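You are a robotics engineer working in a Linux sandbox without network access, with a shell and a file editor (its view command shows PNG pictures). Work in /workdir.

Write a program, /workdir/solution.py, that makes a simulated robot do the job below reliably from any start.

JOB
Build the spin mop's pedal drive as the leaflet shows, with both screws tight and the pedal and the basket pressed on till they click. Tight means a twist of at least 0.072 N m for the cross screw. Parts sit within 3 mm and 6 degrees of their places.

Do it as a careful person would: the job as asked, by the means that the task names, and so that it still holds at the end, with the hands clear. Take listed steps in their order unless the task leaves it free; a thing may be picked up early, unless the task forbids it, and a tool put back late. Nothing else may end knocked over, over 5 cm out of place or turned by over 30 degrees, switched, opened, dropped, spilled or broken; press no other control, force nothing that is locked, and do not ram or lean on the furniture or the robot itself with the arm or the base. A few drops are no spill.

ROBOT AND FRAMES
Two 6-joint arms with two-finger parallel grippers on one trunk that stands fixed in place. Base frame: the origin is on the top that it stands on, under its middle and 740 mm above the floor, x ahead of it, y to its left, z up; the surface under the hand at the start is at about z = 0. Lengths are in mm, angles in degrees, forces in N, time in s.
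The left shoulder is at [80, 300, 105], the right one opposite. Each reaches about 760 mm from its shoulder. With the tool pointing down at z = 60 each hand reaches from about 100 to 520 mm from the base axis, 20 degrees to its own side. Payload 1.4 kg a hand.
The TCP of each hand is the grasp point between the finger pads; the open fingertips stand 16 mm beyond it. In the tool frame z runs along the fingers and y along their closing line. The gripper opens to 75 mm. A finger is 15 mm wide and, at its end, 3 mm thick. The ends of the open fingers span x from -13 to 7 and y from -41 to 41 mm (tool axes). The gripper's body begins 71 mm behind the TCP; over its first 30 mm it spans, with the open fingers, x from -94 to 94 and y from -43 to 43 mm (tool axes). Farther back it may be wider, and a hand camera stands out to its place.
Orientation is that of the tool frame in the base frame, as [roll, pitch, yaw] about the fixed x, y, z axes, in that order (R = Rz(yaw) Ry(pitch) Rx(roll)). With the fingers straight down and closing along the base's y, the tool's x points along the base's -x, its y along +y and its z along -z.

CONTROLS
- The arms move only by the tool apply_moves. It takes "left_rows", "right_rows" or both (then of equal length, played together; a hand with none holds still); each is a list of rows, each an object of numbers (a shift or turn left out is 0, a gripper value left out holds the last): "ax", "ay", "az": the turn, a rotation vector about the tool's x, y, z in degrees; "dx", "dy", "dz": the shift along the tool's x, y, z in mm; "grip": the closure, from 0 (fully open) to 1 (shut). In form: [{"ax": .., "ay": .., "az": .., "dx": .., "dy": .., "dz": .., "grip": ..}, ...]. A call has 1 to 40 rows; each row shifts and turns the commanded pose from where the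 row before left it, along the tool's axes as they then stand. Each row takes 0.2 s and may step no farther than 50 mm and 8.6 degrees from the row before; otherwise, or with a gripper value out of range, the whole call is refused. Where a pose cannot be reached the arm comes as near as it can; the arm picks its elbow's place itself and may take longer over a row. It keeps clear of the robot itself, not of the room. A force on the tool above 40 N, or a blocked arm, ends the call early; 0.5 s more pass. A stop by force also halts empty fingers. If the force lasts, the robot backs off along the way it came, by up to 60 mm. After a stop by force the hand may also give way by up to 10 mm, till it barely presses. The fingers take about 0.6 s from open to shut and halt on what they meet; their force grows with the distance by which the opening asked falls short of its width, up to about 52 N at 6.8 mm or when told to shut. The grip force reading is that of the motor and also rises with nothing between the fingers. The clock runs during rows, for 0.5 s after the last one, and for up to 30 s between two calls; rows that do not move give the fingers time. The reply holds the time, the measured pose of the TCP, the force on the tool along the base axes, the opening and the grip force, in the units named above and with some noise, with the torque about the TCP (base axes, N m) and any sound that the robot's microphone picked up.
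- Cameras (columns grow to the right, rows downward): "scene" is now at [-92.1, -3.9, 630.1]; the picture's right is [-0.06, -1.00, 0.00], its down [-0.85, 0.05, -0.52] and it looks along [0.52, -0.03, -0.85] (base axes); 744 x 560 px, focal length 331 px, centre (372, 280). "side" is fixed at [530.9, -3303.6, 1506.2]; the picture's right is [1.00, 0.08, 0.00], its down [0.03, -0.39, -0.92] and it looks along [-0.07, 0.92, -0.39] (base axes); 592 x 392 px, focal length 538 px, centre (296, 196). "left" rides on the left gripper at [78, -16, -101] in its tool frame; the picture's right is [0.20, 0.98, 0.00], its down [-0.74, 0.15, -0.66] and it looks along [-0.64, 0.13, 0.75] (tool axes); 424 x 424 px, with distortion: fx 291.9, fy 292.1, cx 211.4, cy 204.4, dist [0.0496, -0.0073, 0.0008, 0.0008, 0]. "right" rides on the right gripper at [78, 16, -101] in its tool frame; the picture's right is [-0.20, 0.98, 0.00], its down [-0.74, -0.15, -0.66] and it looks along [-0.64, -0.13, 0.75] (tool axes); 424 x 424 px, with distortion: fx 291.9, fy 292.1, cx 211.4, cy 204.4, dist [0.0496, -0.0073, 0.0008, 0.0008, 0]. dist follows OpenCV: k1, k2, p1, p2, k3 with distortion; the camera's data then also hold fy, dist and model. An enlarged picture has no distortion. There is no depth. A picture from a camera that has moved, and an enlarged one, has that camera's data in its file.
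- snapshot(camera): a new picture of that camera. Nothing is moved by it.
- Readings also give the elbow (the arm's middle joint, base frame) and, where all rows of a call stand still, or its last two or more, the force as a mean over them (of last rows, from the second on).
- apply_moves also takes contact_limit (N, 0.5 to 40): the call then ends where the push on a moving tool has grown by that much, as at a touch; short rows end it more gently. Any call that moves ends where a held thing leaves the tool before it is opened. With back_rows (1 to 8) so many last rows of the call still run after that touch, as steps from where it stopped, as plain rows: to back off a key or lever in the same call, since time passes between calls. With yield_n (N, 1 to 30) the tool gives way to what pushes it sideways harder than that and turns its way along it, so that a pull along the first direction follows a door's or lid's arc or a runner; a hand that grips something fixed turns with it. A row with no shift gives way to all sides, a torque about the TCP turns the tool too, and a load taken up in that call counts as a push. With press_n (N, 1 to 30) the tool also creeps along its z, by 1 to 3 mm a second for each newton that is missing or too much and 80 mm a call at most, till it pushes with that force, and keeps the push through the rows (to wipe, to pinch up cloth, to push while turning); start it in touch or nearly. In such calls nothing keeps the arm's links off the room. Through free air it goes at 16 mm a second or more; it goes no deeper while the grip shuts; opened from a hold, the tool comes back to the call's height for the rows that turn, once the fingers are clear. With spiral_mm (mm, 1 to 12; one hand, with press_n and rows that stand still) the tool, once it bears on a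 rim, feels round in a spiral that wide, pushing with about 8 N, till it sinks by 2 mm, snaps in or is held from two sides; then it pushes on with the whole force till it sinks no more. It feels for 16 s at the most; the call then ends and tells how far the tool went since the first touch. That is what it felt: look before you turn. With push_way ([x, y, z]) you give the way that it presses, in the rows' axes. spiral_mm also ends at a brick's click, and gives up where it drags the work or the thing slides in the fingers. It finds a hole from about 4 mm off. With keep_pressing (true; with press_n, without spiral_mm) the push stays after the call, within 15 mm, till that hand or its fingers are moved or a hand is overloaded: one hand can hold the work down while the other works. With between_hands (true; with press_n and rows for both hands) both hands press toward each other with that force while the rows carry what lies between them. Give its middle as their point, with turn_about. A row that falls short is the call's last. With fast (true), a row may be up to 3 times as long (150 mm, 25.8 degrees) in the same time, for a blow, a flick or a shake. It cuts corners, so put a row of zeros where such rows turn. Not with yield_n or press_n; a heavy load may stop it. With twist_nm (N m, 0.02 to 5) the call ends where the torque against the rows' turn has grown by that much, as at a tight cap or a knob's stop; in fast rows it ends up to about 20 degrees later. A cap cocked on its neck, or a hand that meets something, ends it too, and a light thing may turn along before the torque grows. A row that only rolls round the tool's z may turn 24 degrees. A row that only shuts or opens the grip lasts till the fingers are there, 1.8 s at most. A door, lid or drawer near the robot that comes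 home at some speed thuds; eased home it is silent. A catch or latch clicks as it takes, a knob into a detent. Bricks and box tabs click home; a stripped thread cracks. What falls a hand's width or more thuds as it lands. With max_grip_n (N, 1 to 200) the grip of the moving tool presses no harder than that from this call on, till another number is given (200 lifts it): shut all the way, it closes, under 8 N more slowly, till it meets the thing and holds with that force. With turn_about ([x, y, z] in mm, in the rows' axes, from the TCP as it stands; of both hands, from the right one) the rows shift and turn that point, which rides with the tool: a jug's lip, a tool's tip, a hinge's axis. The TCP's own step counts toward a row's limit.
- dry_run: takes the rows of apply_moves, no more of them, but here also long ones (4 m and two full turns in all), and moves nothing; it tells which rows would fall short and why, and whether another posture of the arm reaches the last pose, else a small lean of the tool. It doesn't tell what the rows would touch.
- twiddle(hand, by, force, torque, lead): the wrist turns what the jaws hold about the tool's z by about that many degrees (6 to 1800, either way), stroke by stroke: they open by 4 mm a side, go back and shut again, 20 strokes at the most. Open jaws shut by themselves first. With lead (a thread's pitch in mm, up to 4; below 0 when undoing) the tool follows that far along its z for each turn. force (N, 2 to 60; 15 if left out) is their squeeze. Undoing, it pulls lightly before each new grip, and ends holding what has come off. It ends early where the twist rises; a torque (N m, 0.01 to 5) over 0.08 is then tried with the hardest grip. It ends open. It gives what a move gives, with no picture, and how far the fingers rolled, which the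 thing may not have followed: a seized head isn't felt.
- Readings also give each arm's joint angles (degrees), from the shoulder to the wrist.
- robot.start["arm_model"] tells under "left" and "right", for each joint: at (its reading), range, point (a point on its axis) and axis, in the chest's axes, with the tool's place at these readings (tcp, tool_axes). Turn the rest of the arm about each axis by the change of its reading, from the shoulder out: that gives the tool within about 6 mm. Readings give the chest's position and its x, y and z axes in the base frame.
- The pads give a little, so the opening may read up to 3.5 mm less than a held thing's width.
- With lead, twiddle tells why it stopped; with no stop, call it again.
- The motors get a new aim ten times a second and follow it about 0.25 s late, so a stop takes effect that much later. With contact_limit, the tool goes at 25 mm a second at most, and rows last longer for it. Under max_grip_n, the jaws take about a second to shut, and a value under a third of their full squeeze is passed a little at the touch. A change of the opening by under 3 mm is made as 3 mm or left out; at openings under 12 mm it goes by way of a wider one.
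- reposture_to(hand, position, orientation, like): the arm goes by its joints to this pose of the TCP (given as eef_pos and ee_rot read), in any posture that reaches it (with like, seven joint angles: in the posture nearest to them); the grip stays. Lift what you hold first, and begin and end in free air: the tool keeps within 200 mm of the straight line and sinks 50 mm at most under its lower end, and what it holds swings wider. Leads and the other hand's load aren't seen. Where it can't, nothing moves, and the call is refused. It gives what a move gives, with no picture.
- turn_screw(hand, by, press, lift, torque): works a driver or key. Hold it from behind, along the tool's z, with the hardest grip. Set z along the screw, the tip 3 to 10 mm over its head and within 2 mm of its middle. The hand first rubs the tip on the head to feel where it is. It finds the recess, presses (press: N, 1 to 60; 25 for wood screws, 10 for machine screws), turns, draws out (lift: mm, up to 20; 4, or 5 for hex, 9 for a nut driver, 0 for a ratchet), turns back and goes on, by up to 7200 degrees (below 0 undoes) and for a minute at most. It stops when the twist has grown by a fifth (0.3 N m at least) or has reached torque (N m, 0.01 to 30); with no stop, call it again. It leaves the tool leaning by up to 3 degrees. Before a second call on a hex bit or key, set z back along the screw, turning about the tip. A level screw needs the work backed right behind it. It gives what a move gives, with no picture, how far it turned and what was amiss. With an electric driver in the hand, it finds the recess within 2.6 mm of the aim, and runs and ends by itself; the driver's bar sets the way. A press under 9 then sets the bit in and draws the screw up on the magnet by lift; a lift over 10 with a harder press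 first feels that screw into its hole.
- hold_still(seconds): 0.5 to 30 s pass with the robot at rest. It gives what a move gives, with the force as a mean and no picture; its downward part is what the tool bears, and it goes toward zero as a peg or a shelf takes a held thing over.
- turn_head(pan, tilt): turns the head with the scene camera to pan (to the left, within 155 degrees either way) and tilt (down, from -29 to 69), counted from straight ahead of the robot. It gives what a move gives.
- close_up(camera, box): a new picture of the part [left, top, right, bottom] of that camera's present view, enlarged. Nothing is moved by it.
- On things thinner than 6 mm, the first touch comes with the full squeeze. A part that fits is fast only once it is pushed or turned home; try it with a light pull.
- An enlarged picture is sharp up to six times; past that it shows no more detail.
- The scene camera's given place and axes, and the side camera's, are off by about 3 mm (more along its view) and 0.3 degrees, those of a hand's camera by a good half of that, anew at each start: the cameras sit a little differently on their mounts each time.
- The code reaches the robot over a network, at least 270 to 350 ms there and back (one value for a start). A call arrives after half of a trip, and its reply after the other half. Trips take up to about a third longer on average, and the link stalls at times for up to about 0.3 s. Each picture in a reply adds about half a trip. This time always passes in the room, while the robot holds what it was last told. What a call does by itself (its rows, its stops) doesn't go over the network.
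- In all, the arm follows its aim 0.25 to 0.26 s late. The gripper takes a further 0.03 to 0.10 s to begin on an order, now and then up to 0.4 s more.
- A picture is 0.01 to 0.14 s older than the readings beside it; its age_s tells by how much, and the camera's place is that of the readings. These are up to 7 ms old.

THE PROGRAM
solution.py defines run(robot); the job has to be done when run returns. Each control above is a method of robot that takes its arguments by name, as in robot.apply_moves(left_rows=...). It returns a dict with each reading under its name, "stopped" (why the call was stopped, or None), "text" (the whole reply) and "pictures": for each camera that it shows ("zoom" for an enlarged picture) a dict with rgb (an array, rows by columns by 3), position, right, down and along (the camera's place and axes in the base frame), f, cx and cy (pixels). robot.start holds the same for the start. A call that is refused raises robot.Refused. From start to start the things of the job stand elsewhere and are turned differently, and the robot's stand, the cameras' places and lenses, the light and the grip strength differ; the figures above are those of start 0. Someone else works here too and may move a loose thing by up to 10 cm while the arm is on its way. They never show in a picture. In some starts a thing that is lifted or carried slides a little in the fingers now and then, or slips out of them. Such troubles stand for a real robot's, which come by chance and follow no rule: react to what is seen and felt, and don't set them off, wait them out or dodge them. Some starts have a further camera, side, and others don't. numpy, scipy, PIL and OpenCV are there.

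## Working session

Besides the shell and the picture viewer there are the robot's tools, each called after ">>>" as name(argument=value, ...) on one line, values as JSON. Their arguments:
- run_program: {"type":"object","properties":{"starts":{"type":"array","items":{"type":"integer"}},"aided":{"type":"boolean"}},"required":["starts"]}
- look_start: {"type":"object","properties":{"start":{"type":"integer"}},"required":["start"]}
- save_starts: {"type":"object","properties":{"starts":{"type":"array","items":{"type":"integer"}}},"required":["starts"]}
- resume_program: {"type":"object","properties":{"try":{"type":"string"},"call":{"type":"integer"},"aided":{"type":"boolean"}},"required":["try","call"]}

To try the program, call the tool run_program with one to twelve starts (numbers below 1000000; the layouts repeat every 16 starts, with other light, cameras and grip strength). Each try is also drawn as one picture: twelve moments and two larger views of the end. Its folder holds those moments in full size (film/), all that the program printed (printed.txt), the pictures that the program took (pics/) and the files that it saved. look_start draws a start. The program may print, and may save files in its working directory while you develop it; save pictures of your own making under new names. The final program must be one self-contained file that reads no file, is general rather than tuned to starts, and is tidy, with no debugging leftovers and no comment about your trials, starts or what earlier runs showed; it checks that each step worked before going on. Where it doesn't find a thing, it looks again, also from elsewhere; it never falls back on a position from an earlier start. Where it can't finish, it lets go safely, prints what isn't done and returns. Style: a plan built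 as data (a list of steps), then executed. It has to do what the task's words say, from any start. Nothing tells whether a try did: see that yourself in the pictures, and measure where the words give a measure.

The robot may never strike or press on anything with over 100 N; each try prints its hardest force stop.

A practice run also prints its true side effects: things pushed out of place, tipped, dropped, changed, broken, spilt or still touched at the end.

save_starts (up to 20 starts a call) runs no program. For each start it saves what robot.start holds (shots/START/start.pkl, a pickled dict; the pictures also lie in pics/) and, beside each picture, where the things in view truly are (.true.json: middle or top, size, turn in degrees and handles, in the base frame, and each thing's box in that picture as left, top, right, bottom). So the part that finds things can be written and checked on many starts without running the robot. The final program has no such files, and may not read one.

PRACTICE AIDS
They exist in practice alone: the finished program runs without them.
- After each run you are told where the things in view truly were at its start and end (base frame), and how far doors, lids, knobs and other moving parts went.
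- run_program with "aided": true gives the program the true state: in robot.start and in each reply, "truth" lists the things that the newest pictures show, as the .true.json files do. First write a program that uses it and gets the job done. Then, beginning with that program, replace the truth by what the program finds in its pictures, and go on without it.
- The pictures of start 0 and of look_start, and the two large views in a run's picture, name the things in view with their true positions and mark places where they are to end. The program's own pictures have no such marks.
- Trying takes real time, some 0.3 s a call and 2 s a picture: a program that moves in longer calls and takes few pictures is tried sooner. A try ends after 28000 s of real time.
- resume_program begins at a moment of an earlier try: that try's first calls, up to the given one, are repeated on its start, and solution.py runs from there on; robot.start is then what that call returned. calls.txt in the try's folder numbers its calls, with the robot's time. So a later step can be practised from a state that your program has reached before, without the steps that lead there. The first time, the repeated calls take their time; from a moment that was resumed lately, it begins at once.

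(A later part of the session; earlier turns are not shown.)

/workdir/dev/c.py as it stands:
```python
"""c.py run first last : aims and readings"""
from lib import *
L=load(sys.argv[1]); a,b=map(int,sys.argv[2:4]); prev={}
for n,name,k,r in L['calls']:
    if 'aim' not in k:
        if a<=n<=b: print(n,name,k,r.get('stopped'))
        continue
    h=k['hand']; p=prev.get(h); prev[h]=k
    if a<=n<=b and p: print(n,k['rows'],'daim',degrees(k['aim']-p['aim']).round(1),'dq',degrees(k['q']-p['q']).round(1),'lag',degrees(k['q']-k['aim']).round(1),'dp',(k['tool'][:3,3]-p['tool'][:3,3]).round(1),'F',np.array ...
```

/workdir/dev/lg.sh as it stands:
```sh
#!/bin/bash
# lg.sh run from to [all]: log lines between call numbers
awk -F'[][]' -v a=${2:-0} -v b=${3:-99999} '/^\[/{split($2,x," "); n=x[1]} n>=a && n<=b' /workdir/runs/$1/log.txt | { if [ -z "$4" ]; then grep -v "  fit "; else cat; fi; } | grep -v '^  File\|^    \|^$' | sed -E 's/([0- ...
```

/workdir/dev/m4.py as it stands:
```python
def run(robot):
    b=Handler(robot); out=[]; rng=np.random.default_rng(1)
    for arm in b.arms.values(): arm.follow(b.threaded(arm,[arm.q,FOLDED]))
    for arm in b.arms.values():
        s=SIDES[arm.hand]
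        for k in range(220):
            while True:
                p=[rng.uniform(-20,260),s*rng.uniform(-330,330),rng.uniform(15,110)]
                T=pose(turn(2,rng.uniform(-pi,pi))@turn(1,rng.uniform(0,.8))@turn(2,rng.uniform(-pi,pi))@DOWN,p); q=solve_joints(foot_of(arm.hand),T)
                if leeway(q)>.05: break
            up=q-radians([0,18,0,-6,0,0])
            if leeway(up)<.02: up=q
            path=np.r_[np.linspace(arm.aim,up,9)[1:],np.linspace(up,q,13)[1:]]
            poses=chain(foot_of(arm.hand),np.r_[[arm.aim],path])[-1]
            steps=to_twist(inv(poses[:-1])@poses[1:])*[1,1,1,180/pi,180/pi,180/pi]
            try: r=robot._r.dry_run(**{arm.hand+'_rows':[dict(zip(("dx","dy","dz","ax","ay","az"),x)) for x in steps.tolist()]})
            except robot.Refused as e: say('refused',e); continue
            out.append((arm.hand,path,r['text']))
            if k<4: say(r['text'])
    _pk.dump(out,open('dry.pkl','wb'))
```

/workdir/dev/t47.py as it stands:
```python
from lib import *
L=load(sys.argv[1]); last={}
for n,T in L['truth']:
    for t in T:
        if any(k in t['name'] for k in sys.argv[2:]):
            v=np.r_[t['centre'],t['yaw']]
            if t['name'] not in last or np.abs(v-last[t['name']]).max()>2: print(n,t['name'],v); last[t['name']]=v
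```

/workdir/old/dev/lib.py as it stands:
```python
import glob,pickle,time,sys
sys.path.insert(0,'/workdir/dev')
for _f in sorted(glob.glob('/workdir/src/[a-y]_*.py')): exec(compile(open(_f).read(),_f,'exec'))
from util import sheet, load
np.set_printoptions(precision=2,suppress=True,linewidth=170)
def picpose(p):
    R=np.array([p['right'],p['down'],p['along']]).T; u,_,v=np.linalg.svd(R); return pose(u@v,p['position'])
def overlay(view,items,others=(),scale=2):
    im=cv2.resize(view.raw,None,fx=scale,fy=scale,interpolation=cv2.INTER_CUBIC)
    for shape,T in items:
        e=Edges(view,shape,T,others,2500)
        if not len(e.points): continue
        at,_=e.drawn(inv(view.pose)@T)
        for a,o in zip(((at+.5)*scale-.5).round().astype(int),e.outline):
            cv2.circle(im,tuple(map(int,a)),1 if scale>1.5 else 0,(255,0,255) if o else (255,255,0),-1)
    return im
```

```bash
cd /workdir && dev/lg.sh 045_start0 266 300 all | sed -E 's/np.float64//g' | cut -c1-170; cd dev; python c.py 045_start0 276 298 | cut -c1-190; cd ..; for s in 1 2 15; do echo == $s; dev/lg.sh 045_start$s | sed -n '/STATE [78] screw/,$p' | grep -v "pinch\|twirled\|settled\| bit \|pick short\|closed\|drive" | sed -E 's/np.float64//g; s/gap [0-9.]+ //; s/bias [^]]*\] \[[^]]*\]//' | cut -c1-130 | head -40; done
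```

```text
[266 420s] fit left screw 1 0.78/0.80 sh0.67 d [-2.7 2.9 0.4] r [ 1.1 0.5 -5. ]
[266 420s] seated? [-0.4 0. -0.1 0. 0.5 -3.4]
[266 420s] === STATE 9 screw 1 wall 14.7
[270 432s] fit right cover 0.94/0.95 sh0.46 d [0.5 0.5 1.7] r [-0.6 -0.3 -0.1]
[272 434s] fit right cover 0.96/0.97 sh0.47 d [0.7 0.3 1.1] r [-0.7 -0.4 -0.1]
[272 434s] settled after 0
[280 446s] pinch -3.62 [0.04 0.13 0.88] 7.8 [-0.5 0.4 0.5]
[281 453s] twirled [2.3 1.2 2.5] [-0.55 -0.26 0.11]
[283 458s] fit right cover 0.99/0.92 sh0.37 d [-0.2 -6. 1.7] r [-0.3 -1. -2.1]
[283 458s] stroke 213.93 gap 4.32 miss [2.44 4.12 2.19] bias [0. 0. 0.] [ 0.8 -0.8 0.6] (194, 58.0, [265.0, -96.0, 38.0])
[287 462s] fit right cover 1.00/0.88 sh0.30 d [-0.8 0.7 1.4] r [ 1.4 -1.8 -1.2]
[288 465s] settled after 1
[295 475s] pinch -0.31 [-0.56 -0.35 0.38] 7.8 [0.5 0.2 1.3]
[296 481s] twirled [ 3. -0.2 4.2] [-0.71 -0.78 -0.13]
[298 486s] fit right cover 0.18/0.15 sh0.35 d [-9.2 3.9 -0.1] r [ 0.6 -0.3 0.5]
[298 486s] TROUBLE the cover is not where it was seen 
276 3 daim [ 0.   0.9  0.1 -0.1  0.1  0. ] dq [ 0.1  0.8 -0.1  0.2 -0.  -0.1] lag [ 0.1 -0.7 -0.2  0.3 -0.1 -0.1] dp [-0.8 -0.7 -3.6] F [-3. -3.  2.] w 19.7
277 3 daim [-0.1  0.5  0.1 -0.1  0.   0.1] dq [-0.   0.1 -0.1  0.1 -0.   0. ] lag [ 0.1 -1.1 -0.4  0.5 -0.1 -0.2] dp [ 0.1  0.1 -0. ] F [-3. -3.  5.] w 19.7
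278 3 daim [ 0.   0.5  0.1 -0.1  0.  -0. ] dq [-0.2  0.3 -0.2  0.1 -0.  -0. ] lag [-0.1 -1.3 -0.7  0.7 -0.1 -0.2] dp [ 0.4  0.1 -0.5] F [-1.  0.  6.] w 19.7
279 1 daim [-0.1 -1.4 -0.7  0.6 -0.1 -0.2] dq [-0.  -0.1 -0.   0.1  0.1  0.1] lag [-0.   0.   0.   0.2  0.1  0. ] dp [-0.3 -0.1  0.3] F [-2. -4. -1.] w 19.7
280 1 daim [0. 0. 0. 0. 0. 0.] dq [ 0.1 -0.  -0.1  0.  -0.1 -0.1] lag [ 0.  -0.  -0.1  0.2 -0.  -0. ] dp [0.4 0.3 0.6] F [-0.  0.  0.] w 7.8
281 27 daim [ -16.8   -2.1    4.    -1.7   -0.8 -199.3] dq [ -17.    -2.5    3.3   -2.5    0.8 -198.8] lag [-0.1 -0.4 -0.8 -0.6  1.5  0.4] dp [ 0.4 -2.3 -0.8] F [2. 1. 2.] w 7.8
282 23 daim [ 16.7   1.8  -3.4   1.2   1.1 199.7] dq [ 16.8   1.7  -2.5   1.7  -0.4 199.4] lag [-0.1 -0.6  0.   0.  -0.1  0.1] dp [0.2 2.  1.6] F [ 1. -1.  1.] w 19.7
284 3 daim [ 0.  -3.4  0.   0.   0.   0. ] dq [ 0.1 -2.3  0.1 -0.1  0.1 -0.1] lag [ 0.   0.5  0.1 -0.1  0.  -0. ] dp [ 0.3  1.7 10.9] F [ 2.  2. -1.] w 19.7
285 reposture_to {'hand': 'right', 'position': [276.2, -103.1, 66.7], 'orientation': [177.9, 0.0, -29.0]} None
286 3 daim [-0.9 -1.4  1.1  0.6 -0.3  0.5] dq [-0.7 -1.4  0.9  0.3 -0.2  0.6] lag [ 0.2  0.4 -0.1 -0.5  0.2  0.1] dp [-0.5 -5.   3.5] F [1. 2. 0.] w 19.7
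288 7 daim [ 0.2  0.4 -0.2 -0.6  1.6 -0. ] dq [ 0.1  0.  -0.1  0.   1.  -0.2] lag [ 0.1  0.1  0.   0.1 -0.4 -0.1] dp [-2.2  2.  -0.7] F [-0.  0.  0.] w 19.7
289 3 daim [ 0.1  1.3 -0.1 -0.1 -0.3 -0.2] dq [ 0.   0.6  0.  -0.   0.1 -0. ] lag [ 0.  -0.6  0.1  0.2 -0.   0.1] dp [-0.5 -0.1 -3. ] F [-0.  1.  1.] w 19.7
290 3 daim [-0.  1. -0.  0. -0.  0.] dq [-0.1  0.9 -0.  -0.1 -0.   0.1] lag [-0.  -0.6  0.1  0.1 -0.   0.1] dp [-0.  -0.3 -4.3] F [-2. -0.  0.] w 19.7
291 3 daim [ 0.  1.  0.  0.  0. -0.] dq [ 0.2  1.3  0.2 -0.2 -0.1 -0.1] lag [ 0.2 -0.3  0.3 -0.2 -0.2  0.1] dp [-1.  -1.2 -7.1] F [-1. -2. -2.] w 19.7
292 3 daim [-0.1  1.  -0.1  0.1  0.1  0.1] dq [-0.2  0.3 -0.2  0.2  0.2 -0.1] lag [ 0.1 -1.   0.2 -0.  -0.1 -0. ] dp [-0.1  0.2 -0.6] F [-3. -2.  3.] w 19.9
293 3 daim [ 0.1  1.   0.1 -0.1 -0.1  0. ] dq [ 0.   0.4 -0.4  0.4 -0.1 -0. ] lag [-0.  -1.6 -0.3  0.5 -0.1 -0.1] dp [ 0.1 -0.1 -0.1] F [-1. -1.  4.] w 19.7
294 1 daim [-0.  -1.7 -0.4  0.5 -0.  -0.2] dq [-0.  -0.1  0.1 -0.1  0.   0.1] lag [-0.  -0.1  0.1 -0.1 -0.   0.2] dp [-0.   0.   0.2] F [1. 0. 1.] w 19.7
295 1 daim [0. 0. 0. 0. 0. 0.] dq [ 0.  -0.1  0.  -0.1  0.  -0. ] lag [ 0.  -0.1  0.2 -0.2  0.   0.2] dp [-0.   0.1  0.1] F [0. 0. 1.] w 7.8
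296 27 daim [ -15.5   -0.3    2.    -0.2   -3.1 -200.5] dq [ -15.9   -0.4    0.8   -0.    -1.6 -199.5] lag [-0.3 -0.3 -1.  -0.   1.5  1.1] dp [ 0.8 -1.5 -0.5] F [ 3. -0.  4.] w 7.8
297 23 daim [ 16.2  -0.   -1.   -0.5   2.2 200.1] dq [ 16.5  -0.2   0.   -0.4   0.8 199.2] lag [ 0.1 -0.5  0.   0.   0.1  0.2] dp [-2.3  0.1  0.9] F [-1.  1.  1.] w 19.9
== 1
[165 275s] === STATE 7 screw 1 wall 9.2
[165 275s] sites 700 stay inf best [62.94 65.49 65.65] [372.85 196.04] -107.40 [5.6, 8.9, 9.5, 9.1, 6.2, 7.4, 8.9, 2.2]
[184 310s] SLID
[184 310s] screw 1 direct inf relay 16.73
[222 373s] screw 1 direct 8.22 relay inf
[247 419s] screw 1 left tilt 36.14 q [ 16. 23. 9. -27. -36. 88.]
[252 429s] lined up 9.2 [-0. 1.4 14.4 0.8 1. -0.2]
[257 436s] sunk 5.19 [ 0.1 -1.2 3.8 -1.1 0.9 -0.3] [-0.4 0.7 1.4]
[266 449s] seated? [ 1. -0.4 -0.1 -0.4 -0. -1. ]
[266 449s] === STATE 9 screw 1 wall 15.6
[281 481s] stroke 211.82 miss [-0.43 2.37 -0.35]  (17, -112.0, [425.0, 256.0, 38.0])
[285 495s] stroke 427.42 miss [1.23 2.47 1.7 ]  (162, -112.0, [425.0, 256.0, 38.0])
[289 509s] stroke 643.07 miss [-0.31 0.26 1.06]  (307, -113.0, [426.0, 256.0, 37.0])
[293 523s] stroke 859.36 miss [-0.81 0.77 0.19]  (93, -113.0, [426.0, 256.0, 37.0])
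[297 537s] stroke 1075.26 miss [ 0.12 -0.79 1.66]  (239, -113.0, [426.0, 256.0, 36.0])
[301 551s] stroke 1291.12 miss [-0.34 2.01 -2.53]  (22, -113.0, [425.0, 257.0, 36.0])
[305 565s] stroke 1507.29 miss [ 0.97 -0.67 3.94]  (165, -112.0, [425.0, 257.0, 35.0])
[320 594s] stroke 1722.65 miss [ 1.81 1.44 -0.35]  (310, -112.0, [424.0, 257.0, 35.0])
[324 609s] stroke 1937.49 miss [-2.18 -4.02 3.99]  (101, -114.0, [426.0, 257.0, 34.0])
[339 638s] stroke 2153.38 miss [ 0.07 2.09 -0.34]  (250, -114.0, [425.0, 257.0, 34.0])
[342 642s] creep 2177.38 0.10 [-1.5 0.6 4.7] (247, -114.0, [426.0, 257.0, 34.0])
[344 644s] creep 2185.38 0.12 [-1.9 0.9 1.1] (247, -115.0, [425.0, 256.0, 34.0])
[346 646s] creep 2193.38 0.14 [-2.2 -0.7 -0.2] (247, -117.0, [426.0, 256.0, 34.0])
[348 648s] creep 2201.38 0.07 [3.6 1.6 1.8] (247, -119.0, [426.0, 256.0, 34.0])
[350 649s] creep 2209.38 0.09 [-0.2 1.5 2.3] (246, -121.0, [427.0, 256.0, 34.0])
[352 651s] creep 2217.38 0.13 [-5.4 0.6 -0.6] (245, -124.0, [427.0, 255.0, 34.0])
[354 653s] creep 2225.38 0.09 [ 2.6 -0.4 1. ] (246, -127.0, [428.0, 256.0, 34.0])
[356 655s] creep 2233.38 0.10 [-5.3 0.6 -0.5] (245, -128.0, [428.0, 256.0, 34.0])
[358 656s] creep 2241.38 0.11 [1.5 0.4 0.8] (245, -129.0, [428.0, 256.0, 34.0])
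[360 658s] creep 2249.38 0.12 [-9.1 1.8 -1.8] (245, -131.0, [427.0, 256.0, 34.0])
[362 660s] creep 2257.38 0.12 [ 1. -0.8 2.1] (245, -132.0, [427.0, 256.0, 34.0])
[364 661s] creep 2265.38 0.12 [ 1.8 -0.1 2. ] (245, -134.0, [427.0, 256.0, 34.0])
[366 663s] creep 2273.38 0.12 [ 6.1 -1.2 1.2] (244, -136.0, [428.0, 255.0, 34.0])
[368 665s] creep 2281.38 0.11 [ 7.4 -1.9 2.1] (244, -138.0, [428.0, 255.0, 34.0])
[370 666s] creep 2289.38 0.11 [ 5.9 -0.3 1.4] (244, -141.0, [428.0, 254.0, 34.0])
[372 668s] creep 2297.38 0.10 [ 4. -1. 1.8] (244, -143.0, [428.0, 254.0, 34.0])
[374 670s] creep 2305.38 0.09 [ 6.8 -1.6 1.5] (243, -145.0, [428.0, 254.0, 34.0])
[376 672s] creep 2313.38 0.06 [ 4.3 -1. 1.6] (244, -146.0, [428.0, 254.0, 34.0])
[378 673s] creep 2321.38 0.08 [ 3. -1.8 2.2] (243, -148.0, [427.0, 254.0, 34.0])
[380 675s] creep 2329.38 0.12 [ 6.1 -0.8 1.6] (243, -150.0, [427.0, 253.0, 34.0])
== 2
[235 367s] === STATE 8 screw 2 wall 13.2
[235 367s] screw 2 direct 13.04 relay 16.55
[257 403s] screw 2 right tilt 54.40 q [ 56. 47. -19. -6. -48. 62.]
[266 421s] lined up 9.2 [-0.2 -0. 9.6 2. 1.2 -0.9]
[269 425s] sunk 5.19 [ 0.3 -1.6 5.9 1.2 1. -0.9] [ 0.2 -0.2 0. ]
[273 429s] TROUBLE the right hand cannot reach that far 
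[278 435s] seated? [ 0.7 -0.2 0.2 -0.1 0.3 0.1]
[278 435s] === STATE 10 screw 2 wall 16.0
[297 474s] stroke 215.23 miss [1.03 0.32 3.23]  (57, -121.0, [400.0, -82.0, 38.0])
[301 488s] stroke 431.22 miss [-1.27 3.52 2.25]  (203, -121.0, [400.0, -81.0, 38.0])
[316 517s] stroke 645.90 miss [-1.91 2.37 -1.11]  (350, -121.0, [398.0, -83.0, 37.0])
[332 548s] stroke 862.75 miss [-0.46 -1.4 0.99]  (135, -120.0, [397.0, -84.0, 37.0])
[336 562s] stroke 1079.45 miss [ 0.44 -0.88 1.02]  (281, -120.0, [395.0, -84.0, 36.0])
[340 576s] stroke 1294.46 miss [-1.47 -3.81 1. ]  (65, -121.0, [395.0, -85.0, 36.0])
[355 605s] stroke 1510.04 miss [0.86 2.91 0.75]  (210, -121.0, [396.0, -84.0, 35.0])
[371 635s] stroke 1725.61 miss [-0.35 2.6 -0.14]  (355, -121.0, [395.0, -85.0, 35.0])
[375 650s] stroke 1940.47 miss [-3.17 -4.28 1.76]  (146, -122.0, [397.0, -83.0, 35.0])
[390 679s] stroke 2156.24 miss [3.33 1.07 2.07]  (294, -123.0, [396.0, -84.0, 34.0])
[406 700s] creep 2172.24 0.05 [-4.7 -2.1 3.6] (286, -123.0, [397.0, -83.0, 34.0])
[408 702s] creep 2180.24 0.00 [-5. -3.5 0.4] (286, -125.0, [398.0, -84.0, 34.0])
[410 703s] creep 2188.24 0.10 [-6.4 -4.4 -0.4] (286, -128.0, [399.0, -83.0, 34.0])
[412 705s] creep 2196.24 0.07 [-5.6 -4.3 -0.9] (286, -131.0, [400.0, -83.0, 34.0])
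[414 706s] creep 2204.24 0.04 [-4.6 -4. -0.2] (285, -133.0, [400.0, -83.0, 34.0])
[416 708s] creep 2212.24 0.13 [-1.8 -1.4 0. ] (285, -134.0, [400.0, -83.0, 34.0])
[418 710s] creep 2220.24 0.06 [-7.4 -5.3 -0.1] (285, -136.0, [399.0, -83.0, 34.0])
[420 712s] creep 2228.24 0.14 [1. 1.9 3.4] (285, -139.0, [399.0, -83.0, 34.0])
[422 713s] creep 2236.24 0.07 [-4.3 -3.8 -0.3] (283, -142.0, [400.0, -84.0, 34.0])
[449 757s] === STATE screw 2 up wall 31.6
[489 824s] engage [-1.51 -1.24] felt [-0.52 -0.67 -2.88]
[523 876s] === STATE end wall 37.5
[524 880s] cpu 56.69 rss 260
== 15
[134 228s] === STATE 8 screw 2 wall 7.4
[134 228s] screw 2 direct 10.74 relay 16.44
[157 264s] screw 2 left tilt 47.48 q [-80. 35. -3. -23. 46. -80.]
[159 268s] lined up 9.2 [-0.3 -1.2 14.1 -1. 0.4 0. ]
[161 271s] sunk 5.19 [0.4 1.2 5.3 0.3 0.1 0.1] [-0.8 2.2 0.8]
[169 279s] seated? [-0.6 0.1 -0.5 0.1 0.5 3.5]
[169 279s] === STATE 10 screw 2 wall 9.3
[185 319s] stroke 202.22 miss [1.05 1.92 1.66]  (175, 16.0, [277.0, -46.0, 38.0])
[189 333s] stroke 418.08 miss [ 0.65 -1.24 2.75]  (319, 16.0, [277.0, -45.0, 38.0])
[193 347s] stroke 634.46 miss [-0.65 0.65 0.31]  (103, 16.0, [277.0, -46.0, 37.0])
[197 361s] stroke 849.95 miss [0.85 0.65 0.16]  (249, 15.0, [275.0, -47.0, 37.0])
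[201 375s] stroke 1065.32 miss [-2.05 -2.37 1.43]  (34, 15.0, [276.0, -46.0, 36.0])
[216 404s] stroke 1280.82 miss [2.13 2.02 0.88]  (180, 14.0, [274.0, -47.0, 36.0])
[232 436s] stroke 1496.53 miss [-0.53 1.7 2.29]  (325, 14.0, [272.0, -48.0, 35.0])
[246 463s] stroke 1713.20 miss [-3.89 -0.33 0.28]  (111, 15.0, [273.0, -49.0, 35.0])
[261 492s] stroke 1928.05 miss [0.79 0.17 0.31]  (258, 14.0, [274.0, -48.0, 35.0])
[265 506s] stroke 2144.30 miss [-3.69 -3.13 0.34]  (42, 14.0, [276.0, -47.0, 34.0])
[279 525s] creep 2176.30 0.19 [-2.9 -4.3 2.7] (26, 0.0, [276.0, -45.0, 34.0])
[281 527s] creep 2184.30 0.11 [-2.3 -2.1 -1.1] (25, -8.0, [276.0, -46.0, 34.0])
[337 622s] === STATE screw 2 up wall 25.1
[366 669s] engage [-0.63 -1.22] felt [-0.92 -0.25 -4.02]
[410 728s] engage [ 0.72 -0.86] felt [ 0.36 -0.9 -1.49]
[453 784s] engage [ 3.27 13.41] felt [ 0.87 -0.11 -1.32]
[469 806s] engage [-0.64 8.28] felt [-1.32 -2.56 -4.13]
[486 831s] engage [ 2.42 10.69] felt [ 0.21 -3.15 -1.34]
[509 868s] engage [2.21 4.97] felt [ 0.49 -5.25 -5.21]
[526 895s] engage [-0.44 -4.86] felt [ 0.12 -4. -4.59]
[542 918s] engage [-0.88 -2.73] felt [-0.57 -0.65 -5.19]
[586 976s] engage [ 0.97 -0.32] felt [ 1.13 -0.39 -1.62]
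[641 1070s] === STATE end wall 49.2
[642 1075s] cpu 55.68 rss 246
```

```bash
cd /workdir && dev/lg.sh 045_start15 281 630 | grep -v "settled\| bit " | sed -E 's/np.float64//g' | cut -c1-140 | head -70;  dev/lg.sh 045_start14 100 296 | cut -c1-150 | head -40
```

```text
[281 527s] creep 2184.30 0.11 [-2.3 -2.1 -1.1] (25, -8.0, [276.0, -46.0, 34.0])
[286 533s] === STATE 12 screwdriver wall 22.1
[286 533s] screwdriver direct 13.11 relay 12.33
[300 560s] pick short -0.56 miss [ 1.31 -1.17 0.37]
[301 561s] closed 32.6
[316 583s] screwdriver direct 5.99 relay inf
[328 607s] pick short 0.60 miss [ 0.56 -1.19 -0.48]
[329 608s] closed 31.7
[337 622s] === STATE screw 2 up wall 25.1
[366 669s] engage [-0.63 -1.22] felt [-0.92 -0.25 -4.02]
[368 671s] drive 11 -0.01 0.06 [-1.97 1.39 -1.81] [-0.1 -2.1 9.4] (25, -8.0, [276.0, -46.0, 34.0])
[370 673s] drive 11 0.00 0.07 [-1.03 1.26 -1.92] [ 0.6 -0.9 10.7] (25, -8.0, [276.0, -46.0, 34.0])
[372 676s] drive 11 0.03 0.08 [ 0.18 0.86 -1.9 ] [ 0.3 -1.2 9.7] (25, -8.0, [276.0, -46.0, 34.0])
[374 678s] drive 11 0.02 0.11 [ 1.15 1.24 -2.09] [ 0.1 -2.6 9. ] (25, -8.0, [276.0, -46.0, 34.0])
[376 680s] drive 11 0.02 0.08 [ 1.74 1.35 -2.62] [ 0.6 -1.7 9.5] (25, -8.0, [276.0, -46.0, 34.0])
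[378 683s] drive 11 0.03 0.08 [ 1.99 1.38 -2.72] [ 1. -3. 10.] (25, -8.0, [276.0, -46.0, 34.0])
[380 685s] drive 11 0.08 0.06 [ 2.59 1.57 -3.42] [ 0. -0.4 6.4] (25, -8.0, [276.0, -46.0, 34.0])
[382 688s] drive 11 0.06 0.09 [ 2.87 1.43 -3.6 ] [-0.8 -1. 5.8] (25, -8.0, [276.0, -46.0, 34.0])
[384 690s] drive 11 0.07 0.10 [ 3.71 -0.04 -3.36] [-2. 0.9 7.4] (25, -8.0, [276.0, -46.0, 34.0])
[386 693s] drive 11 0.06 0.06 [ 3.84 -0.41 -3.26] [-0.6 0.6 6.2] (25, -8.0, [276.0, -46.0, 34.0])
[388 695s] drive 11 0.10 0.07 [ 3.96 -1.61 -3.12] [-2.1 0.6 7.6] (25, -8.0, [276.0, -46.0, 34.0])
[390 697s] drive 11 0.13 0.07 [ 3.82 -2.51 -2.9 ] [-2.3 -0.1 5.8] (25, -8.0, [276.0, -46.0, 34.0])
[392 700s] drive 11 0.16 0.06 [ 3.23 -3.44 -2.8 ] [-3.8 -0.6 6.8] (25, -8.0, [276.0, -46.0, 34.0])
[394 702s] drive 11 0.14 0.04 [ 2.96 -4.1 -2.91] [-3.7 0.3 6.2] (25, -8.0, [276.0, -46.0, 34.0])
[410 728s] engage [ 0.72 -0.86] felt [ 0.36 -0.9 -1.49]
[412 730s] drive 11 -0.02 0.01 [-2.04 0.52 -1.09] [0.8 0.4 9.9] (26, -9.0, [277.0, -45.0, 34.0])
[414 733s] drive 11 -0.01 0.11 [-2.29 3.07 -2.78] [-0.1 -3. 10.6] (26, -9.0, [276.0, -45.0, 34.0])
[416 735s] drive 11 0.02 0.03 [-2.2 3.58 -3.18] [-0.2 -0.1 8.9] (26, -9.0, [276.0, -45.0, 34.0])
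[418 738s] drive 11 0.03 0.06 [-1.68 3.46 -3.19] [-0.4 -2.3 10.3] (26, -9.0, [276.0, -45.0, 34.0])
[420 740s] drive 11 0.01 0.09 [-1.6 3.86 -3.43] [-1.1 0.6 11.1] (26, -9.0, [276.0, -45.0, 34.0])
[422 742s] drive 11 0.03 0.09 [-1.56 4. -3.45] [ 0.4 -1.8 10.3] (26, -9.0, [276.0, -45.0, 34.0])
[424 745s] drive 11 0.04 0.10 [-1.52 4.73 -3.91] [ 0.3 -1.7 9.8] (26, -9.0, [276.0, -45.0, 34.0])
[426 747s] drive 11 0.03 0.08 [-1.37 4.6 -3.97] [-0.3 -1.5 10.9] (26, -9.0, [276.0, -45.0, 34.0])
[428 750s] drive 11 0.22 0.09 [-1.18 5.36 -4.84] [-1.6 0. 8.8] (28, -9.0, [276.0, -44.0, 34.0])
[430 752s] drive 11 0.26 0.09 [-1.23 5.51 -4.98] [-1.6 -0.4 9. ] (22, -9.0, [276.0, -44.0, 34.0])
[432 754s] drive 11 0.25 0.10 [-0.86 5.26 -4.67] [-2.8 0.1 7.7] (20, -9.0, [276.0, -44.0, 34.0])
[434 757s] drive 11 0.25 0.16 [-0.87 5.02 -4.9 ] [-3. 1.4 7.8] (12, -9.0, [276.0, -44.0, 34.0])
[436 759s] drive 11 0.28 0.19 [-0.19 5.12 -4.69] [-2.9 0.9 7. ] (4, -9.0, [276.0, -44.0, 34.0])
[438 762s] drive 11 0.35 0.19 [-0.51 5.42 -4.83] [-3.5 0.7 8.3] (356, -9.0, [276.0, -44.0, 34.0])
[453 784s] engage [ 3.27 13.41] felt [ 0.87 -0.11 -1.32]
[469 806s] engage [-0.64 8.28] felt [-1.32 -2.56 -4.13]
[486 831s] engage [ 2.42 10.69] felt [ 0.21 -3.15 -1.34]
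[509 868s] engage [2.21 4.97] felt [ 0.49 -5.25 -5.21]
[526 895s] engage [-0.44 -4.86] felt [ 0.12 -4. -4.59]
[542 918s] engage [-0.88 -2.73] felt [-0.57 -0.65 -5.19]
[544 920s] drive 11 0.00 0.03 [-2.17 1.3 -1.57] [ 0.2 -3.1 10.2] (356, -10.0, [274.0, -41.0, 34.0])
[546 922s] drive 11 0.00 0.09 [-0.92 1.21 -1.56] [-0.6 -3. 9.4] (356, -10.0, [274.0, -41.0, 34.0])
[548 925s] drive 11 0.00 0.06 [ 0.34 1.19 -1.67] [ 0.2 -1.8 10.3] (356, -10.0, [274.0, -41.0, 34.0])
[550 927s] drive 11 0.00 0.12 [ 0.7 1.02 -1.94] [ 0.8 -3.2 10.6] (356, -10.0, [274.0, -41.0, 34.0])
[552 930s] drive 11 0.03 0.06 [ 1.83 1.4 -2.25] [ 0. -3.1 9.9] (356, -10.0, [274.0, -41.0, 34.0])
[554 932s] drive 11 0.03 0.07 [ 2.19 1.89 -2.78] [-0.1 -0.9 10.8] (356, -10.0, [274.0, -41.0, 34.0])
[556 934s] drive 11 0.03 0.07 [ 2.72 1.2 -2.88] [ 2.1 -2.6 9.4] (356, -10.0, [274.0, -41.0, 34.0])
[558 936s] drive 11 0.08 0.07 [ 2.8 0.92 -3.13] [ 0. -1.2 7.8] (356, -10.0, [274.0, -41.0, 34.0])
[560 939s] drive 11 0.04 0.09 [ 3.35 0.79 -3.24] [-2.8 -0.1 4.8] (356, -10.0, [274.0, -41.0, 34.0])
[562 941s] drive 11 0.07 0.04 [ 4.03 -0.12 -3.19] [-1.7 -0.6 6.6] (356, -10.0, [274.0, -41.0, 34.0])
[564 944s] drive 11 0.06 0.09 [ 3.95 -0.49 -3.09] [-3.8 -0.2 4.9] (356, -10.0, [274.0, -41.0, 34.0])
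[566 946s] drive 11 0.31 0.06 [ 4.18 -1.72 -2.9 ] [-2.8 -0.7 7. ] (356, -10.0, [274.0, -41.0, 34.0])
[568 948s] drive 11 0.40 0.06 [ 3.72 -2.51 -2.39] [-3.4 -0.2 6.6] (356, -10.0, [274.0, -41.0, 34.0])
[570 951s] drive 11 0.53 0.04 [ 3.25 -3.51 -2.41] [-4. 0. 5.8] (356, -10.0, [274.0, -41.0, 34.0])
[586 976s] engage [ 0.97 -0.32] felt [ 1.13 -0.39 -1.62]
[588 978s] drive 11 0.01 -0.00 [-2.23 0.3 -1.52] [0.6 3.8 8.3] (356, -10.0, [274.0, -40.0, 34.0])
[590 980s] drive 11 -0.02 0.06 [-1.17 1.36 -1.65] [-0.6 -0.6 8.6] (356, -10.0, [274.0, -40.0, 34.0])
[592 983s] drive 11 0.35 0.20 [-3.17 3.53 -4.58] [-0.1 -3.4 10.4] (356, -11.0, [274.0, -39.0, 34.0])
[594 985s] drive 11 3.30 0.32 [-1.85 4.82 -4.66] [ 0.9 -2. 9.3] (351, -14.0, [275.0, -39.0, 34.0])
[596 987s] drive 11 10.38 0.27 [-0.13 6.22 -5.05] [ 0.2 -1.4 10.2] (351, -21.0, [277.0, -37.0, 34.0])
[598 991s] === STATE 13 screwdriver wall 46.4
[598 991s] screwdriver direct inf relay 8.97
[610 1016s] screwdriver direct 2.37 relay inf
[624 1044s] pick short 0.38 miss [ 0.11 0.97 -0.44]
[625 1046s] closed 32.6
[102 166s] pick short -1.02 miss [-1.31 -1.09 1.03]
[103 168s] closed 4.8
[117 190s] === STATE 6 cover wall 6.2
[117 190s] cover direct 4.19 relay inf
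[121 195s] TROUBLE the cover is not where it was seen 
[142 204s] cover direct inf relay 12.65
[146 229s] TROUBLE the cover is not where it was seen 
[206 285s] sites 700 stay inf best [74.17 74.2 74.3 ] [396.05 51.56] -49.29 [8.8, 9.2, 7.2, 9.5, 9.3, 11.8, 11.7, 1.9, 1.9]
[216 330s] settled after 4
[222 339s] pick short 0.04 miss [-2.06 0.24 0.45]
[223 340s] closed 10.6
[229 349s] cover direct inf relay 8.62
[237 367s] settled after 3
[243 376s] pick short -2.70 miss [ 0.23 -0.59 2.78]
[244 377s] closed 27.1
[259 399s] cover direct 2.61 relay inf
[266 415s] settled after 2
[271 422s] pick short 0.67 miss [ 0.11 0.65 -0.49]
[272 424s] closed 15.2
[278 434s] cover left tilt 15.70 q [-36. 33. -30. -13. -6. -21.]
[280 439s] settled after 1
[280 439s] lined up 33 [ 0.8 0.7 37.1 0.3 -0.7 0. ]
[283 444s] sunk 27.0 [-1.7 -0.5 27.2 -0.2 0.8 0.2] [-0.4 0. -1.1]
[289 455s] sunk -3 [ 1.6 -0.1 0.7 -0.2 0.7 0. ] [-0.6 -0.1 3.7]
[296 464s] under 0.97 14.17 13.48 0.05
[296 464s] === STATE 8 screw 2 wall 16.3
[296 464s] screw 2 direct 9.01 relay 17.81
```

```bash
cd /workdir/dev && python t47.py 045_start14 "gear cover" | head -12; cd ..; dev/lg.sh 045_start14 117 150 all | grep -v "fit scene" | cut -c1-150 | head -20; dev/lg.sh 045_start14 120 206 all | grep "fit scene cover" | head; cd dev; python t47.py 045_start5 "red spindle" | head -5;  python t47.py 045_start0 "gear housing" | head -8; python t47.py 045_start2 "gear housing" | head -8; cat m4.py | grep -n -B3 -A3 dry_run | head -30
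```

```text
5 gear cover [382. 422.  19. -86.]
120 gear cover [390. 478.  19. -86.]
246 gear cover [388. 477.  37. -86.]
248 gear cover [358. 335.  57. -80.]
259 gear cover [358. 340.  19. -80.]
274 gear cover [359. 340.  41. -80.]
276 gear cover [388. 198. 104. -55.]
296 gear cover [392.  38.  32. -55.]
351 gear cover [353.   5.  32. -90.]
394 gear cover [348.   8.  32. -88.]
427 gear cover [345.  10.  32. -88.]
447 gear cover [337.   4.  32. -96.]
[117 190s] fit left housing 0.90/0.91 sh0.37 d [-0.2 -0.1 0.5] r [-0.4 0. 0. ]
[117 190s] === STATE 6 cover wall 6.2
[117 190s] cover direct 4.19 relay inf
[120 195s] fit left cover 0.60/0.42 sh0.58 d [12.1 3.2 -0. ] r [0. 1.3 0.8]
[120 195s] fit left cover 0.59/0.41 sh0.58 d [0. 0.1 0.1] r [-0. 0.2 -0. ]
[120 195s] fit left cover 0.60/0.42 sh0.58 d [12.1 3.3 -0.1] r [0.1 1.2 0.8]
[121 195s] fit left cover 0.59/0.42 sh0.58 d [12.1 3.1 0.3] r [-0. 1.7 0.8]
[121 195s] fit left cover 0.59/0.41 sh0.58 d [-0. -0. -0.] r [ 0. -0. -0.]
[121 195s] fit left cover 0.59/0.42 sh0.58 d [12.1 3.1 0.3] r [-0. 1.7 0.8]
[121 195s] TROUBLE the cover is not where it was seen 
[142 204s] cover direct inf relay 12.65
[145 229s] fit left cover 0.19/0.22 sh0.96 d [-10.4 -10.4 12.2] r [-1.9 1.2 -5.7]
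[145 229s] fit left cover 0.19/0.29 sh0.95 d [-1.4 2.4 1.1] r [-6.7 -0.5 -7.8]
[146 229s] fit left cover 0.59/0.43 sh0.95 d [16.8 33.1 -6. ] r [ -3.7 1.5 -10.4]
[146 229s] fit left cover 0.60/0.49 sh0.97 d [-7.2 -1.1 4.2] r [-1.6 2.9 -0.4]
[146 229s] TROUBLE the cover is not where it was seen 
[140 204s] fit scene cover 1.00/0.99 sh0.32 d [29.4 75.1 -0.1] r [ -0.1 0.1 -85.7]
[141 204s] fit scene cover 0.99/0.99 sh0.32 d [-0.1 -0.1 0.4] r [-0. -0.1 -0. ]
[142 204s] fit scene cover 0.89/0.60 sh0.33 d [-13.6 3.1 55.8] r [ -49.7 12.7 -153. ]
[142 204s] fit scene cover 0.83/0.69 sh0.32 d [ 2. -0.4 1.1] r [-5. -5.9 1.5]
[165 236s] fit scene cover 0.98/0.88 sh0.28 d [37.3 74.6 0.5] r [ 0.1 0.1 94.2]
[166 236s] fit scene cover 0.98/0.89 sh0.28 d [-0.7 -0.7 1.2] r [-0.1 -0.3 -0.1]
[167 236s] fit scene cover 0.83/0.63 sh0.27 d [-20.2 -4.3 57.9] r [ -59. 12.9 -146. ]
[167 236s] fit scene cover 0.84/0.65 sh0.27 d [-0.9 0.3 0.2] r [-0.4 0.4 -0.1]
[201 285s] fit scene cover 0.99/0.98 sh1.00 d [ 4.4 25.3 0.3] r [ 0. -0.1 -85.7]
[202 285s] fit scene cover 0.97/0.97 sh1.00 d [-0. 0. 0.1] r [0.1 0. 0. ]
5 red spindle [ 443. -341.   32.  -27.]
156 red spindle [ 492. -290.   32.  -29.]
190 red spindle [ 491. -290.   57.  -29.]
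192 red spindle [378.  -7.  87. -45.]
196 red spindle [459. -10.  61. -45.]
5 gear housing [ 406.  -62.   18. -104.]
105 gear housing [ 404.  -64.   37. -104.]
107 gear housing [358. -63.  58.  60.]
118 gear housing [358. -60.  18.  60.]
283 gear housing [358. -67.  18.  58.]
298 gear housing [ 343. -154.   18.    3.]
332 gear housing [ 315. -180.   18.  -19.]
365 gear housing [ 312. -181.   18.  -19.]
5 gear housing [ 366. -124.   18.  -88.]
114 gear housing [ 364. -125.   37.  -89.]
116 gear housing [ 360. -159.   56. -120.]
127 gear housing [ 362. -158.   18. -120.]
208 gear housing [ 372. -159.   18. -125.]
277 gear housing [ 367. -149.   18. -120.]
332 gear housing [ 364. -150.   18. -120.]
408 gear housing [ 361. -148.   18. -124.]
13-            path=np.r_[np.linspace(arm.aim,up,9)[1:],np.linspace(up,q,13)[1:]]
14-            poses=chain(foot_of(arm.hand),np.r_[[arm.aim],path])[-1]
15-            steps=to_twist(inv(poses[:-1])@poses[1:])*[1,1,1,180/pi,180/pi,180/pi]
16:            try: r=robot._r.dry_run(**{arm.hand+'_rows':[dict(zip(("dx","dy","dz","ax","ay","az"),x)) for x in steps.tolist()]})
17-            except robot.Refused as e: say('refused',e); continue
18-            out.append((arm.hand,path,r['text']))
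19-            if k<4: say(r['text'])
```

```bash
cd /workdir; dev/lg.sh 045_start0 150 198 all | grep -v "fit scene" | cut -c1-130 | tail -32; echo; dev/lg.sh 045_start2 175 235 all | grep -v "fit scene" | cut -c1-130 | tail -30; sed -n 1,200p src/i_bench.py
```

```text
[153 245s] sunk -3 [-5.5 -7.1 19.7 -2.5 2.1 -1.2] [-4.7 5.8 0.8]
[156 249s] sunk -3 [ -6.4 -14.3 20.6 -3. 2.4 2.8] [-3.5 4.1 0.7]
[160 255s] sunk -3 [ -8.5 -11. 19.5 -2.9 2.9 -2.2] [-1.4 2.5 2.3]
[172 272s] sunk -3 [ -6.3 -18.8 -0.3 -1.2 1.4 4. ] [-3.2 3.4 4.8]
[173 272s] fit left housing 0.99/0.95 sh0.22 d [ 0. 0.6 -0.2] r [ 0.3 -0.1 -0.2]
[173 272s] TROUBLE the housing has moved 
[176 278s] cover direct 1.79 relay inf
[178 280s] fit left cover (held) 0.77/0.84 sh0.51 d [ 0.2 -0.3 -0.1] r [ 0.5 0.8 -0.2]
[179 280s] fit left housing 0.86/0.84 sh0.41 d [ 0.9 -1.1 0.8] r [-0.1 0.5 0. ]
[180 284s] cover left tilt 16.82 q [-52. 36. -36. -9. -17. -66.]
[182 289s] settled after 1
[182 289s] lined up 33 [-0.2 -0.7 35.3 -0.3 0.4 -0.2]
[185 293s] sunk 27.0 [ 0.4 1.2 27.7 0.8 0. -0.1] [-3.4 2.9 -1.7]
[191 303s] sunk -3 [ 0.1 -0.3 0.5 0.6 -0.3 -0. ] [ 0.4 -0.5 4.4]
[198 313s] fit left cover 0.96/0.92 sh0.80 d [ 1.2 -0.3 0.1] r [-0.3 -0.2 0. ]
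[198 313s] under 0.96 14.29 13.26 0.25
[198 313s] === STATE 7 screw 1 wall 10.8
[198 313s] screw 1 direct inf relay 15.89

[177 274s] settled after 4
[177 274s] lined up 33 [-1.7 1.6 43.6 1. 1.4 -0. ]
[181 279s] sunk 27.0 [-0.1 -0. 27.1 -0.9 -0.6 -0. ] [-2.2 -1.1 -1.9]
[186 288s] sunk -3 [-4.1 2.5 2.5 -0.3 -0. 0. ] [-4.5 -2.2 6.3]
[190 294s] sunk -3 [-6.6 3.7 2.5 -0.1 0.4 0.9] [-3.1 -1.2 6.4]
[194 300s] sunk -3 [-9.6 8.4 2.7 0.2 0.8 -2.1] [-2.5 -1.5 6.4]
[198 306s] sunk -3 [-12.3 7.4 2.6 0.4 1.2 1.3] [-4.7 -2.4 5.3]
[207 319s] sunk -3 [-15.8 15.1 -1.2 0.3 1.2 -3.8] [-2.6 -0.6 6.7]
[208 319s] fit right housing 0.88/0.92 sh0.14 d [ 4.2 1.6 -0.7] r [ 0.7 1.1 -3.8]
[208 319s] TROUBLE the housing has moved 
[211 326s] cover direct 1.06 relay inf
[213 328s] fit right cover (held) 0.99/0.88 sh0.55 d [ 0.1 -0.1 -0.4] r [0.1 0.7 0.1]
[214 328s] fit right housing 1.00/0.86 sh0.37 d [ 8.9 -2.9 0.5] r [-0.6 0. -4.6]
[215 333s] cover right tilt 24.16 q [ 18. 6. 7. -36. 16. 39.]
[220 344s] settled after 4
[220 344s] lined up 33 [-0.4 0.5 38.8 0.7 0.3 -0.2]
[223 349s] sunk 27.0 [ 1.6 -0.9 26.8 -0.3 -1.1 -0.1] [-1.9 -0.7 -0.5]
[228 358s] sunk -3 [-0.7 -0. -0.1 -0.7 -0.6 0.1] [-3. -0.9 3.7]
[235 367s] fit right cover 0.95/0.95 sh0.84 d [1.5 2.3 0.5] r [ 0.2 -0.1 -0.1]
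[235 367s] under 0.98 13.59 13.54 0.13
[235 367s] === STATE 8 screw 2 wall 13.2
[235 367s] screw 2 direct 13.04 relay 16.55
# ---------------------------------------------------------------- knowing where things are

@dataclass(eq=False)
class Thing:
    """'place' is its pose on the table, or in its parent (a thing or a hand) while it rides on that; None while it is not known.
    'home' is where it was first picked up, and 'tried' lists the holds that were tried on it since it was last laid down.
    'met' tells whether it was ever seen, 'wound' how far it has been screwed in, and 'fast' whether it was heard or felt to go home."""
    name: str
    kind: Kind
    place: np.ndarray = None
    parent: object = None
    spot: int = None
    home: np.ndarray = None
    met: bool = False
    wound: float = 0.0
    fast: bool = False
    tried: list = field(default_factory=list)

    @property
    def root(self):
        """The thing that bears it, or it itself."""
        return self.parent.root if isinstance(self.parent, Thing) else self

    @property
    def pose(self):
        return self.place if self.parent is None else self.parent.pose @ self.place

    @property
    def middle(self):
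        return carry(self.pose, self.kind.shape.centre)

    @property
    def askew(self):
        """Whether it has toppled, or leans or lies on something by mishap."""
        off = to_twist(inv(self.kind.resting(self.pose)) @ self.pose)
        return not self.parent and (norm(off[3:]) > radians(6) or norm(off[:3]) > 9)

    def turned(self, axis, most, step=2.0):
        """Its pose, and those turned about an axis through its middle by up to 'most' degrees either way."""
        angles = radians(np.arange(0, most + 0.1, step))
        turns = pose(Rotation.from_rotvec(np.outer(np.r_[angles, -angles[1:]], axis)).as_matrix())
        return pose(at=self.middle) @ turns @ pose(at=-self.middle) @ self.pose

    def put(self, place, parent=None):
        self.place, self.parent, self.spot = place, parent, None


def peaks(image, most, floor):
    """The rows and columns of an image's highest local maxima."""
    found = np.argwhere((image == cv2.dilate(image, np.ones((9, 9), np.uint8))) & (image > floor))
    return found[np.argsort(-image[tuple(found.T)])][:most]


def paint(mask, view, points):
    """Fills the outline that the points have in the view."""
    ahead = carry(inv(view.pose), points)
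    ahead = ahead[ahead[:, 2] > 10]
    if len(ahead) > 2:
        cv2.fillConvexPoly(mask, cv2.convexHull(view.pixel(ahead).clip(-2e4, 2e4).round().astype(np.int32)), 1)


class Bench:
    """The robot's arms and cameras, and what they have found out about the things on the table."""
    GOOD = 0.6

    def __init__(self, robot):
        self.robot, self.model, self.clutter = robot, Calibration(robot.start), Clutter()
        self.arms = {hand: Arm(robot, hand, self.model) for hand in SIDES}
        self.lenses = {name: View(robot.start["pictures"][name], np.eye(4)) for name in ("scene", *SIDES)}
        table = kinds()
        self.things = {name: Thing(name, table[name.rstrip(" 12")]) for name in (
            "leaflet", "housing", "cover", "basket", "white gear", "yellow gear", "spindle", "bar", "pedal", "screwdriver",
            "block", "rest", "spring", "screw 1", "screw 2")}
        self.things["spring"].put(shift(z=SPRING_ON_REST), self.things["rest"])

    def known(self, *but):
        return [thing for thing in self.things.values() if thing.place is not None and thing.root.place is not None and thing not in but]

    def other(self, arm):
        return next(other for other in self.arms.values() if other is not arm)

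    def obstacles(self, arm, *but, planned=True):
        """What is in the way of an arm, with the other arm where it is planned to be or where it now is."""
        other = self.other(arm)
        frames = self.model.frames(other.hand, other.q[None] if not planned else FOLDED[None] if other.station is None else other.station)
        centres, radii = arm_balls(frames)
        balls = gripper_balls(other.hand, other.width)[-21:]
        centres = np.concatenate([centres, carry(frames[-1], np.r_[balls[:, :3], [[-8, 0, -10], [-30, 0, -45]]])], 1)
        placed = [(thing.kind.blocks, thing.pose) for thing in self.known(arm.load, *but)] + [(KEEP_OUT, np.eye(4))]
        return Obstacles(placed, (np.concatenate(centres), np.tile(np.r_[radii, balls[:, 3], 45, 55], len(centres))), self.clutter)

    # ------------------------------------------------------------ taking pictures

    def camera(self, name):
        arm = self.arms.get(name)
        return self.model.camera(name, arm.q, arm.slack) if arm else self.model.camera(name)

    def viewed(self, name, picture):
        where = self.camera(name)
        clouds = [cloud for hand, arm in self.arms.items() if hand != name for cloud in arm_outlines(arm.frames, hand, arm.width)]
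        clouds += [solid.corners for solid in MAST]
        return View(picture, where, self.lenses[name].white, [carry(inv(where), cloud) for cloud in clouds], name)

    def zoomed(self, name, corner, size):
        box = np.r_[corner, corner + size].round(2).tolist()
        return self.robot.close_up(camera=name, box=box)["pictures"]["zoom"]

    def picture(self, name, centre=None, radius=None):
        """A view of a ball around this centre, as near as the camera has it, or all that the camera sees."""
        lens = self.lenses[name]
        size, middle = lens.size.astype(float), lens.size / 2
        if centre is not None:
            lens.pose = self.camera(name)
            middle, reach = lens.ball(centre, radius)
            size *= np.clip(2 * reach / size.min(), 1 / 6, 1)
        return self.viewed(name, self.zoomed(name, np.clip(middle - size / 2, 0, lens.size - size), size))

    def overview(self):
        """The scene camera's whole view, at twice the size."""
        half = self.lenses["scene"].size / 2
        tiles = [[self.zoomed("scene", half * [i, j], half) for i in (0, 1)] for j in (0, 1)]
        return self.viewed("scene", dict(tiles[0][0], rgb=np.vstack([np.hstack([t["rgb"] for t in row]) for row in tiles])))

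    def hiding(self, view, thing, at):
        """The shapes that may stand between the camera and a thing near this point."""
        eye, others = view.pose[:3, 3], []
        way = unit(at - eye)
        for other in self.known(thing):
            along = (other.middle - eye) @ way
            aside = norm(other.middle - eye - along * way)
            if aside < other.kind.shape.radius + thing.kind.shape.radius and along < norm(at - eye) + 100:
                others.append((other.kind.shape, other.pose))
        arm = self.arms.get(view.camera)
        return others + ([(fingers(arm.width), arm.pose)] if arm else [])

    # ------------------------------------------------------------ looking at things whose place is roughly known

    def fitted(self, view, thing, starts, reach, spread):
        held = isinstance(thing.parent, Arm)
        others = self.hiding(view, thing, carry(starts[0], thing.kind.shape.centre))
        axes = thing.parent.pose[:3, :3] if thing.parent else np.eye(3)
        return locate(view, thing.kind.shape, starts, reach, spread, others, axes, level=not held)

    def best_twin(self, thing, found):
        """The best of the fits that are whole teeth apart."""
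        kind, others = thing.kind, self.hiding(found.view, thing, carry(found.pose, thing.kind.shape.centre))
        twins = [fit(found.view, kind.shape, found.pose @ spin(k * kind.period / kind.twins), doubt(0.3, 0.5), 0, others)
                 for k in range(1, kind.twins)]
        return max([found] + twins, key=lambda f: f.edges)

    def note(self, thing, found):
        """Takes in a fit of a thing that rests on the table."""
        frame = levelled(found.pose @ inv(thing.kind.lie))
        if thing.spot is None or np.abs(to_twist(inv(self.model.spot(thing.spot)) @ frame) * [1, 1, 0, 0, 0, 50]).max() > self.error(found.view.camera):
            thing.spot = self.model.new_spot(frame, 20)
        covariance = found.covariance(thing.kind.shape)
        arm = self.arms.get(found.view.camera)
        q, slack = (arm.q, arm.slack) if arm else (np.zeros(6), np.zeros(6))
        thing.place = self.model.add(Sighting(found.view.camera, q, slack, found.local, covariance, thing.spot, thing.kind.lie))
        thing.met, found.view.pose = True, self.camera(found.view.camera)
        for other in self.known(thing):
            if other.spot is not None:
                other.place = self.model.spot(other.spot) @ other.kind.lie

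    def error(self, camera):
        """How far off, in mm, a thing may seem to this camera, by how well it is calibrated."""
        postures = len({tuple(s.q.round(1)) for s in self.model.sightings if s.camera == camera})
        return 5 if camera == "scene" else (45, 22, 14, 10, 7)[min(postures, 4)]

    def is_level(self, thing, found):
        """Whether a fit has the thing lying on the table, for all that the camera can tell."""
        off, error = to_twist(inv(thing.kind.resting(found.pose)) @ found.pose), self.error(found.view.camera)
        return off @ np.linalg.solve(found.covariance(thing.kind.shape) + np.diag(doubt(error / 3, error / 6) ** 2), off) < 30

    def sight(self, camera, thing, reach=8, view=None):
        """Looks at a thing where it should rest on the table. Tells whether it is there."""
        view = view or self.picture(camera, thing.middle, thing.kind.shape.radius + reach + 4)
        if thing.askew:
            return self.sight_askew(view, thing, thing.turned(thing.pose[:3, 2], 8, 4), reach, self.GOOD)
        spread = doubt(max(2, reach / 3), [0.12 * reach + 0.5] * 2 + [3])
        fits = [self.fitted(view, thing, thing.turned(UP, 0.25 * reach), reach, spread)]
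        if fits[0].merit < 0.8:
            fits += [self.fitted(view, thing, [fits[0].pose], 2, spread), self.fitted(view, thing, thing.turned(UP, 12, 3), reach + 10, spread)]
        best = max(fits, key=lambda f: f.merit)
        if best.merit > self.GOOD and not self.is_level(thing, best):
            fits += [self.fitted(view, thing, [thing.kind.resting(best.pose), thing.pose], reach, doubt([4, 4, 0.3], [0.1, 0.1, 3]))]
        found = max(fits, key=lambda f: (f.merit + 0.04 * (f is fits[0])) * self.is_level(thing, f))
        moved = norm(carry(found.pose, thing.kind.shape.centre) - thing.middle) > reach + 4
        there = found.merit > max(self.GOOD, moved * thing.kind.least) and self.is_level(thing, found)
        if there and found.share > 0.2:
            self.note(thing, found)
        fallen = thing.home is not None and best.merit > 0.8
        return there or fallen and self.sight_askew(view, thing, [best.pose], 2, 0.8)

    def sight_askew(self, view, thing, starts, reach, least):
        """Looks at a thing that may lie anyhow. Tells whether it is there."""
        found = self.fitted(view, thing, starts, reach, doubt(10, 8))
        found = self.fitted(view, thing, found.pose @ spin(radians([0, -5, 5, -10, 10])), 2, doubt(3, 4))
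        if found.merit > least and found.share > 0.3:
            thing.put(self.best_twin(thing, found).pose)
```

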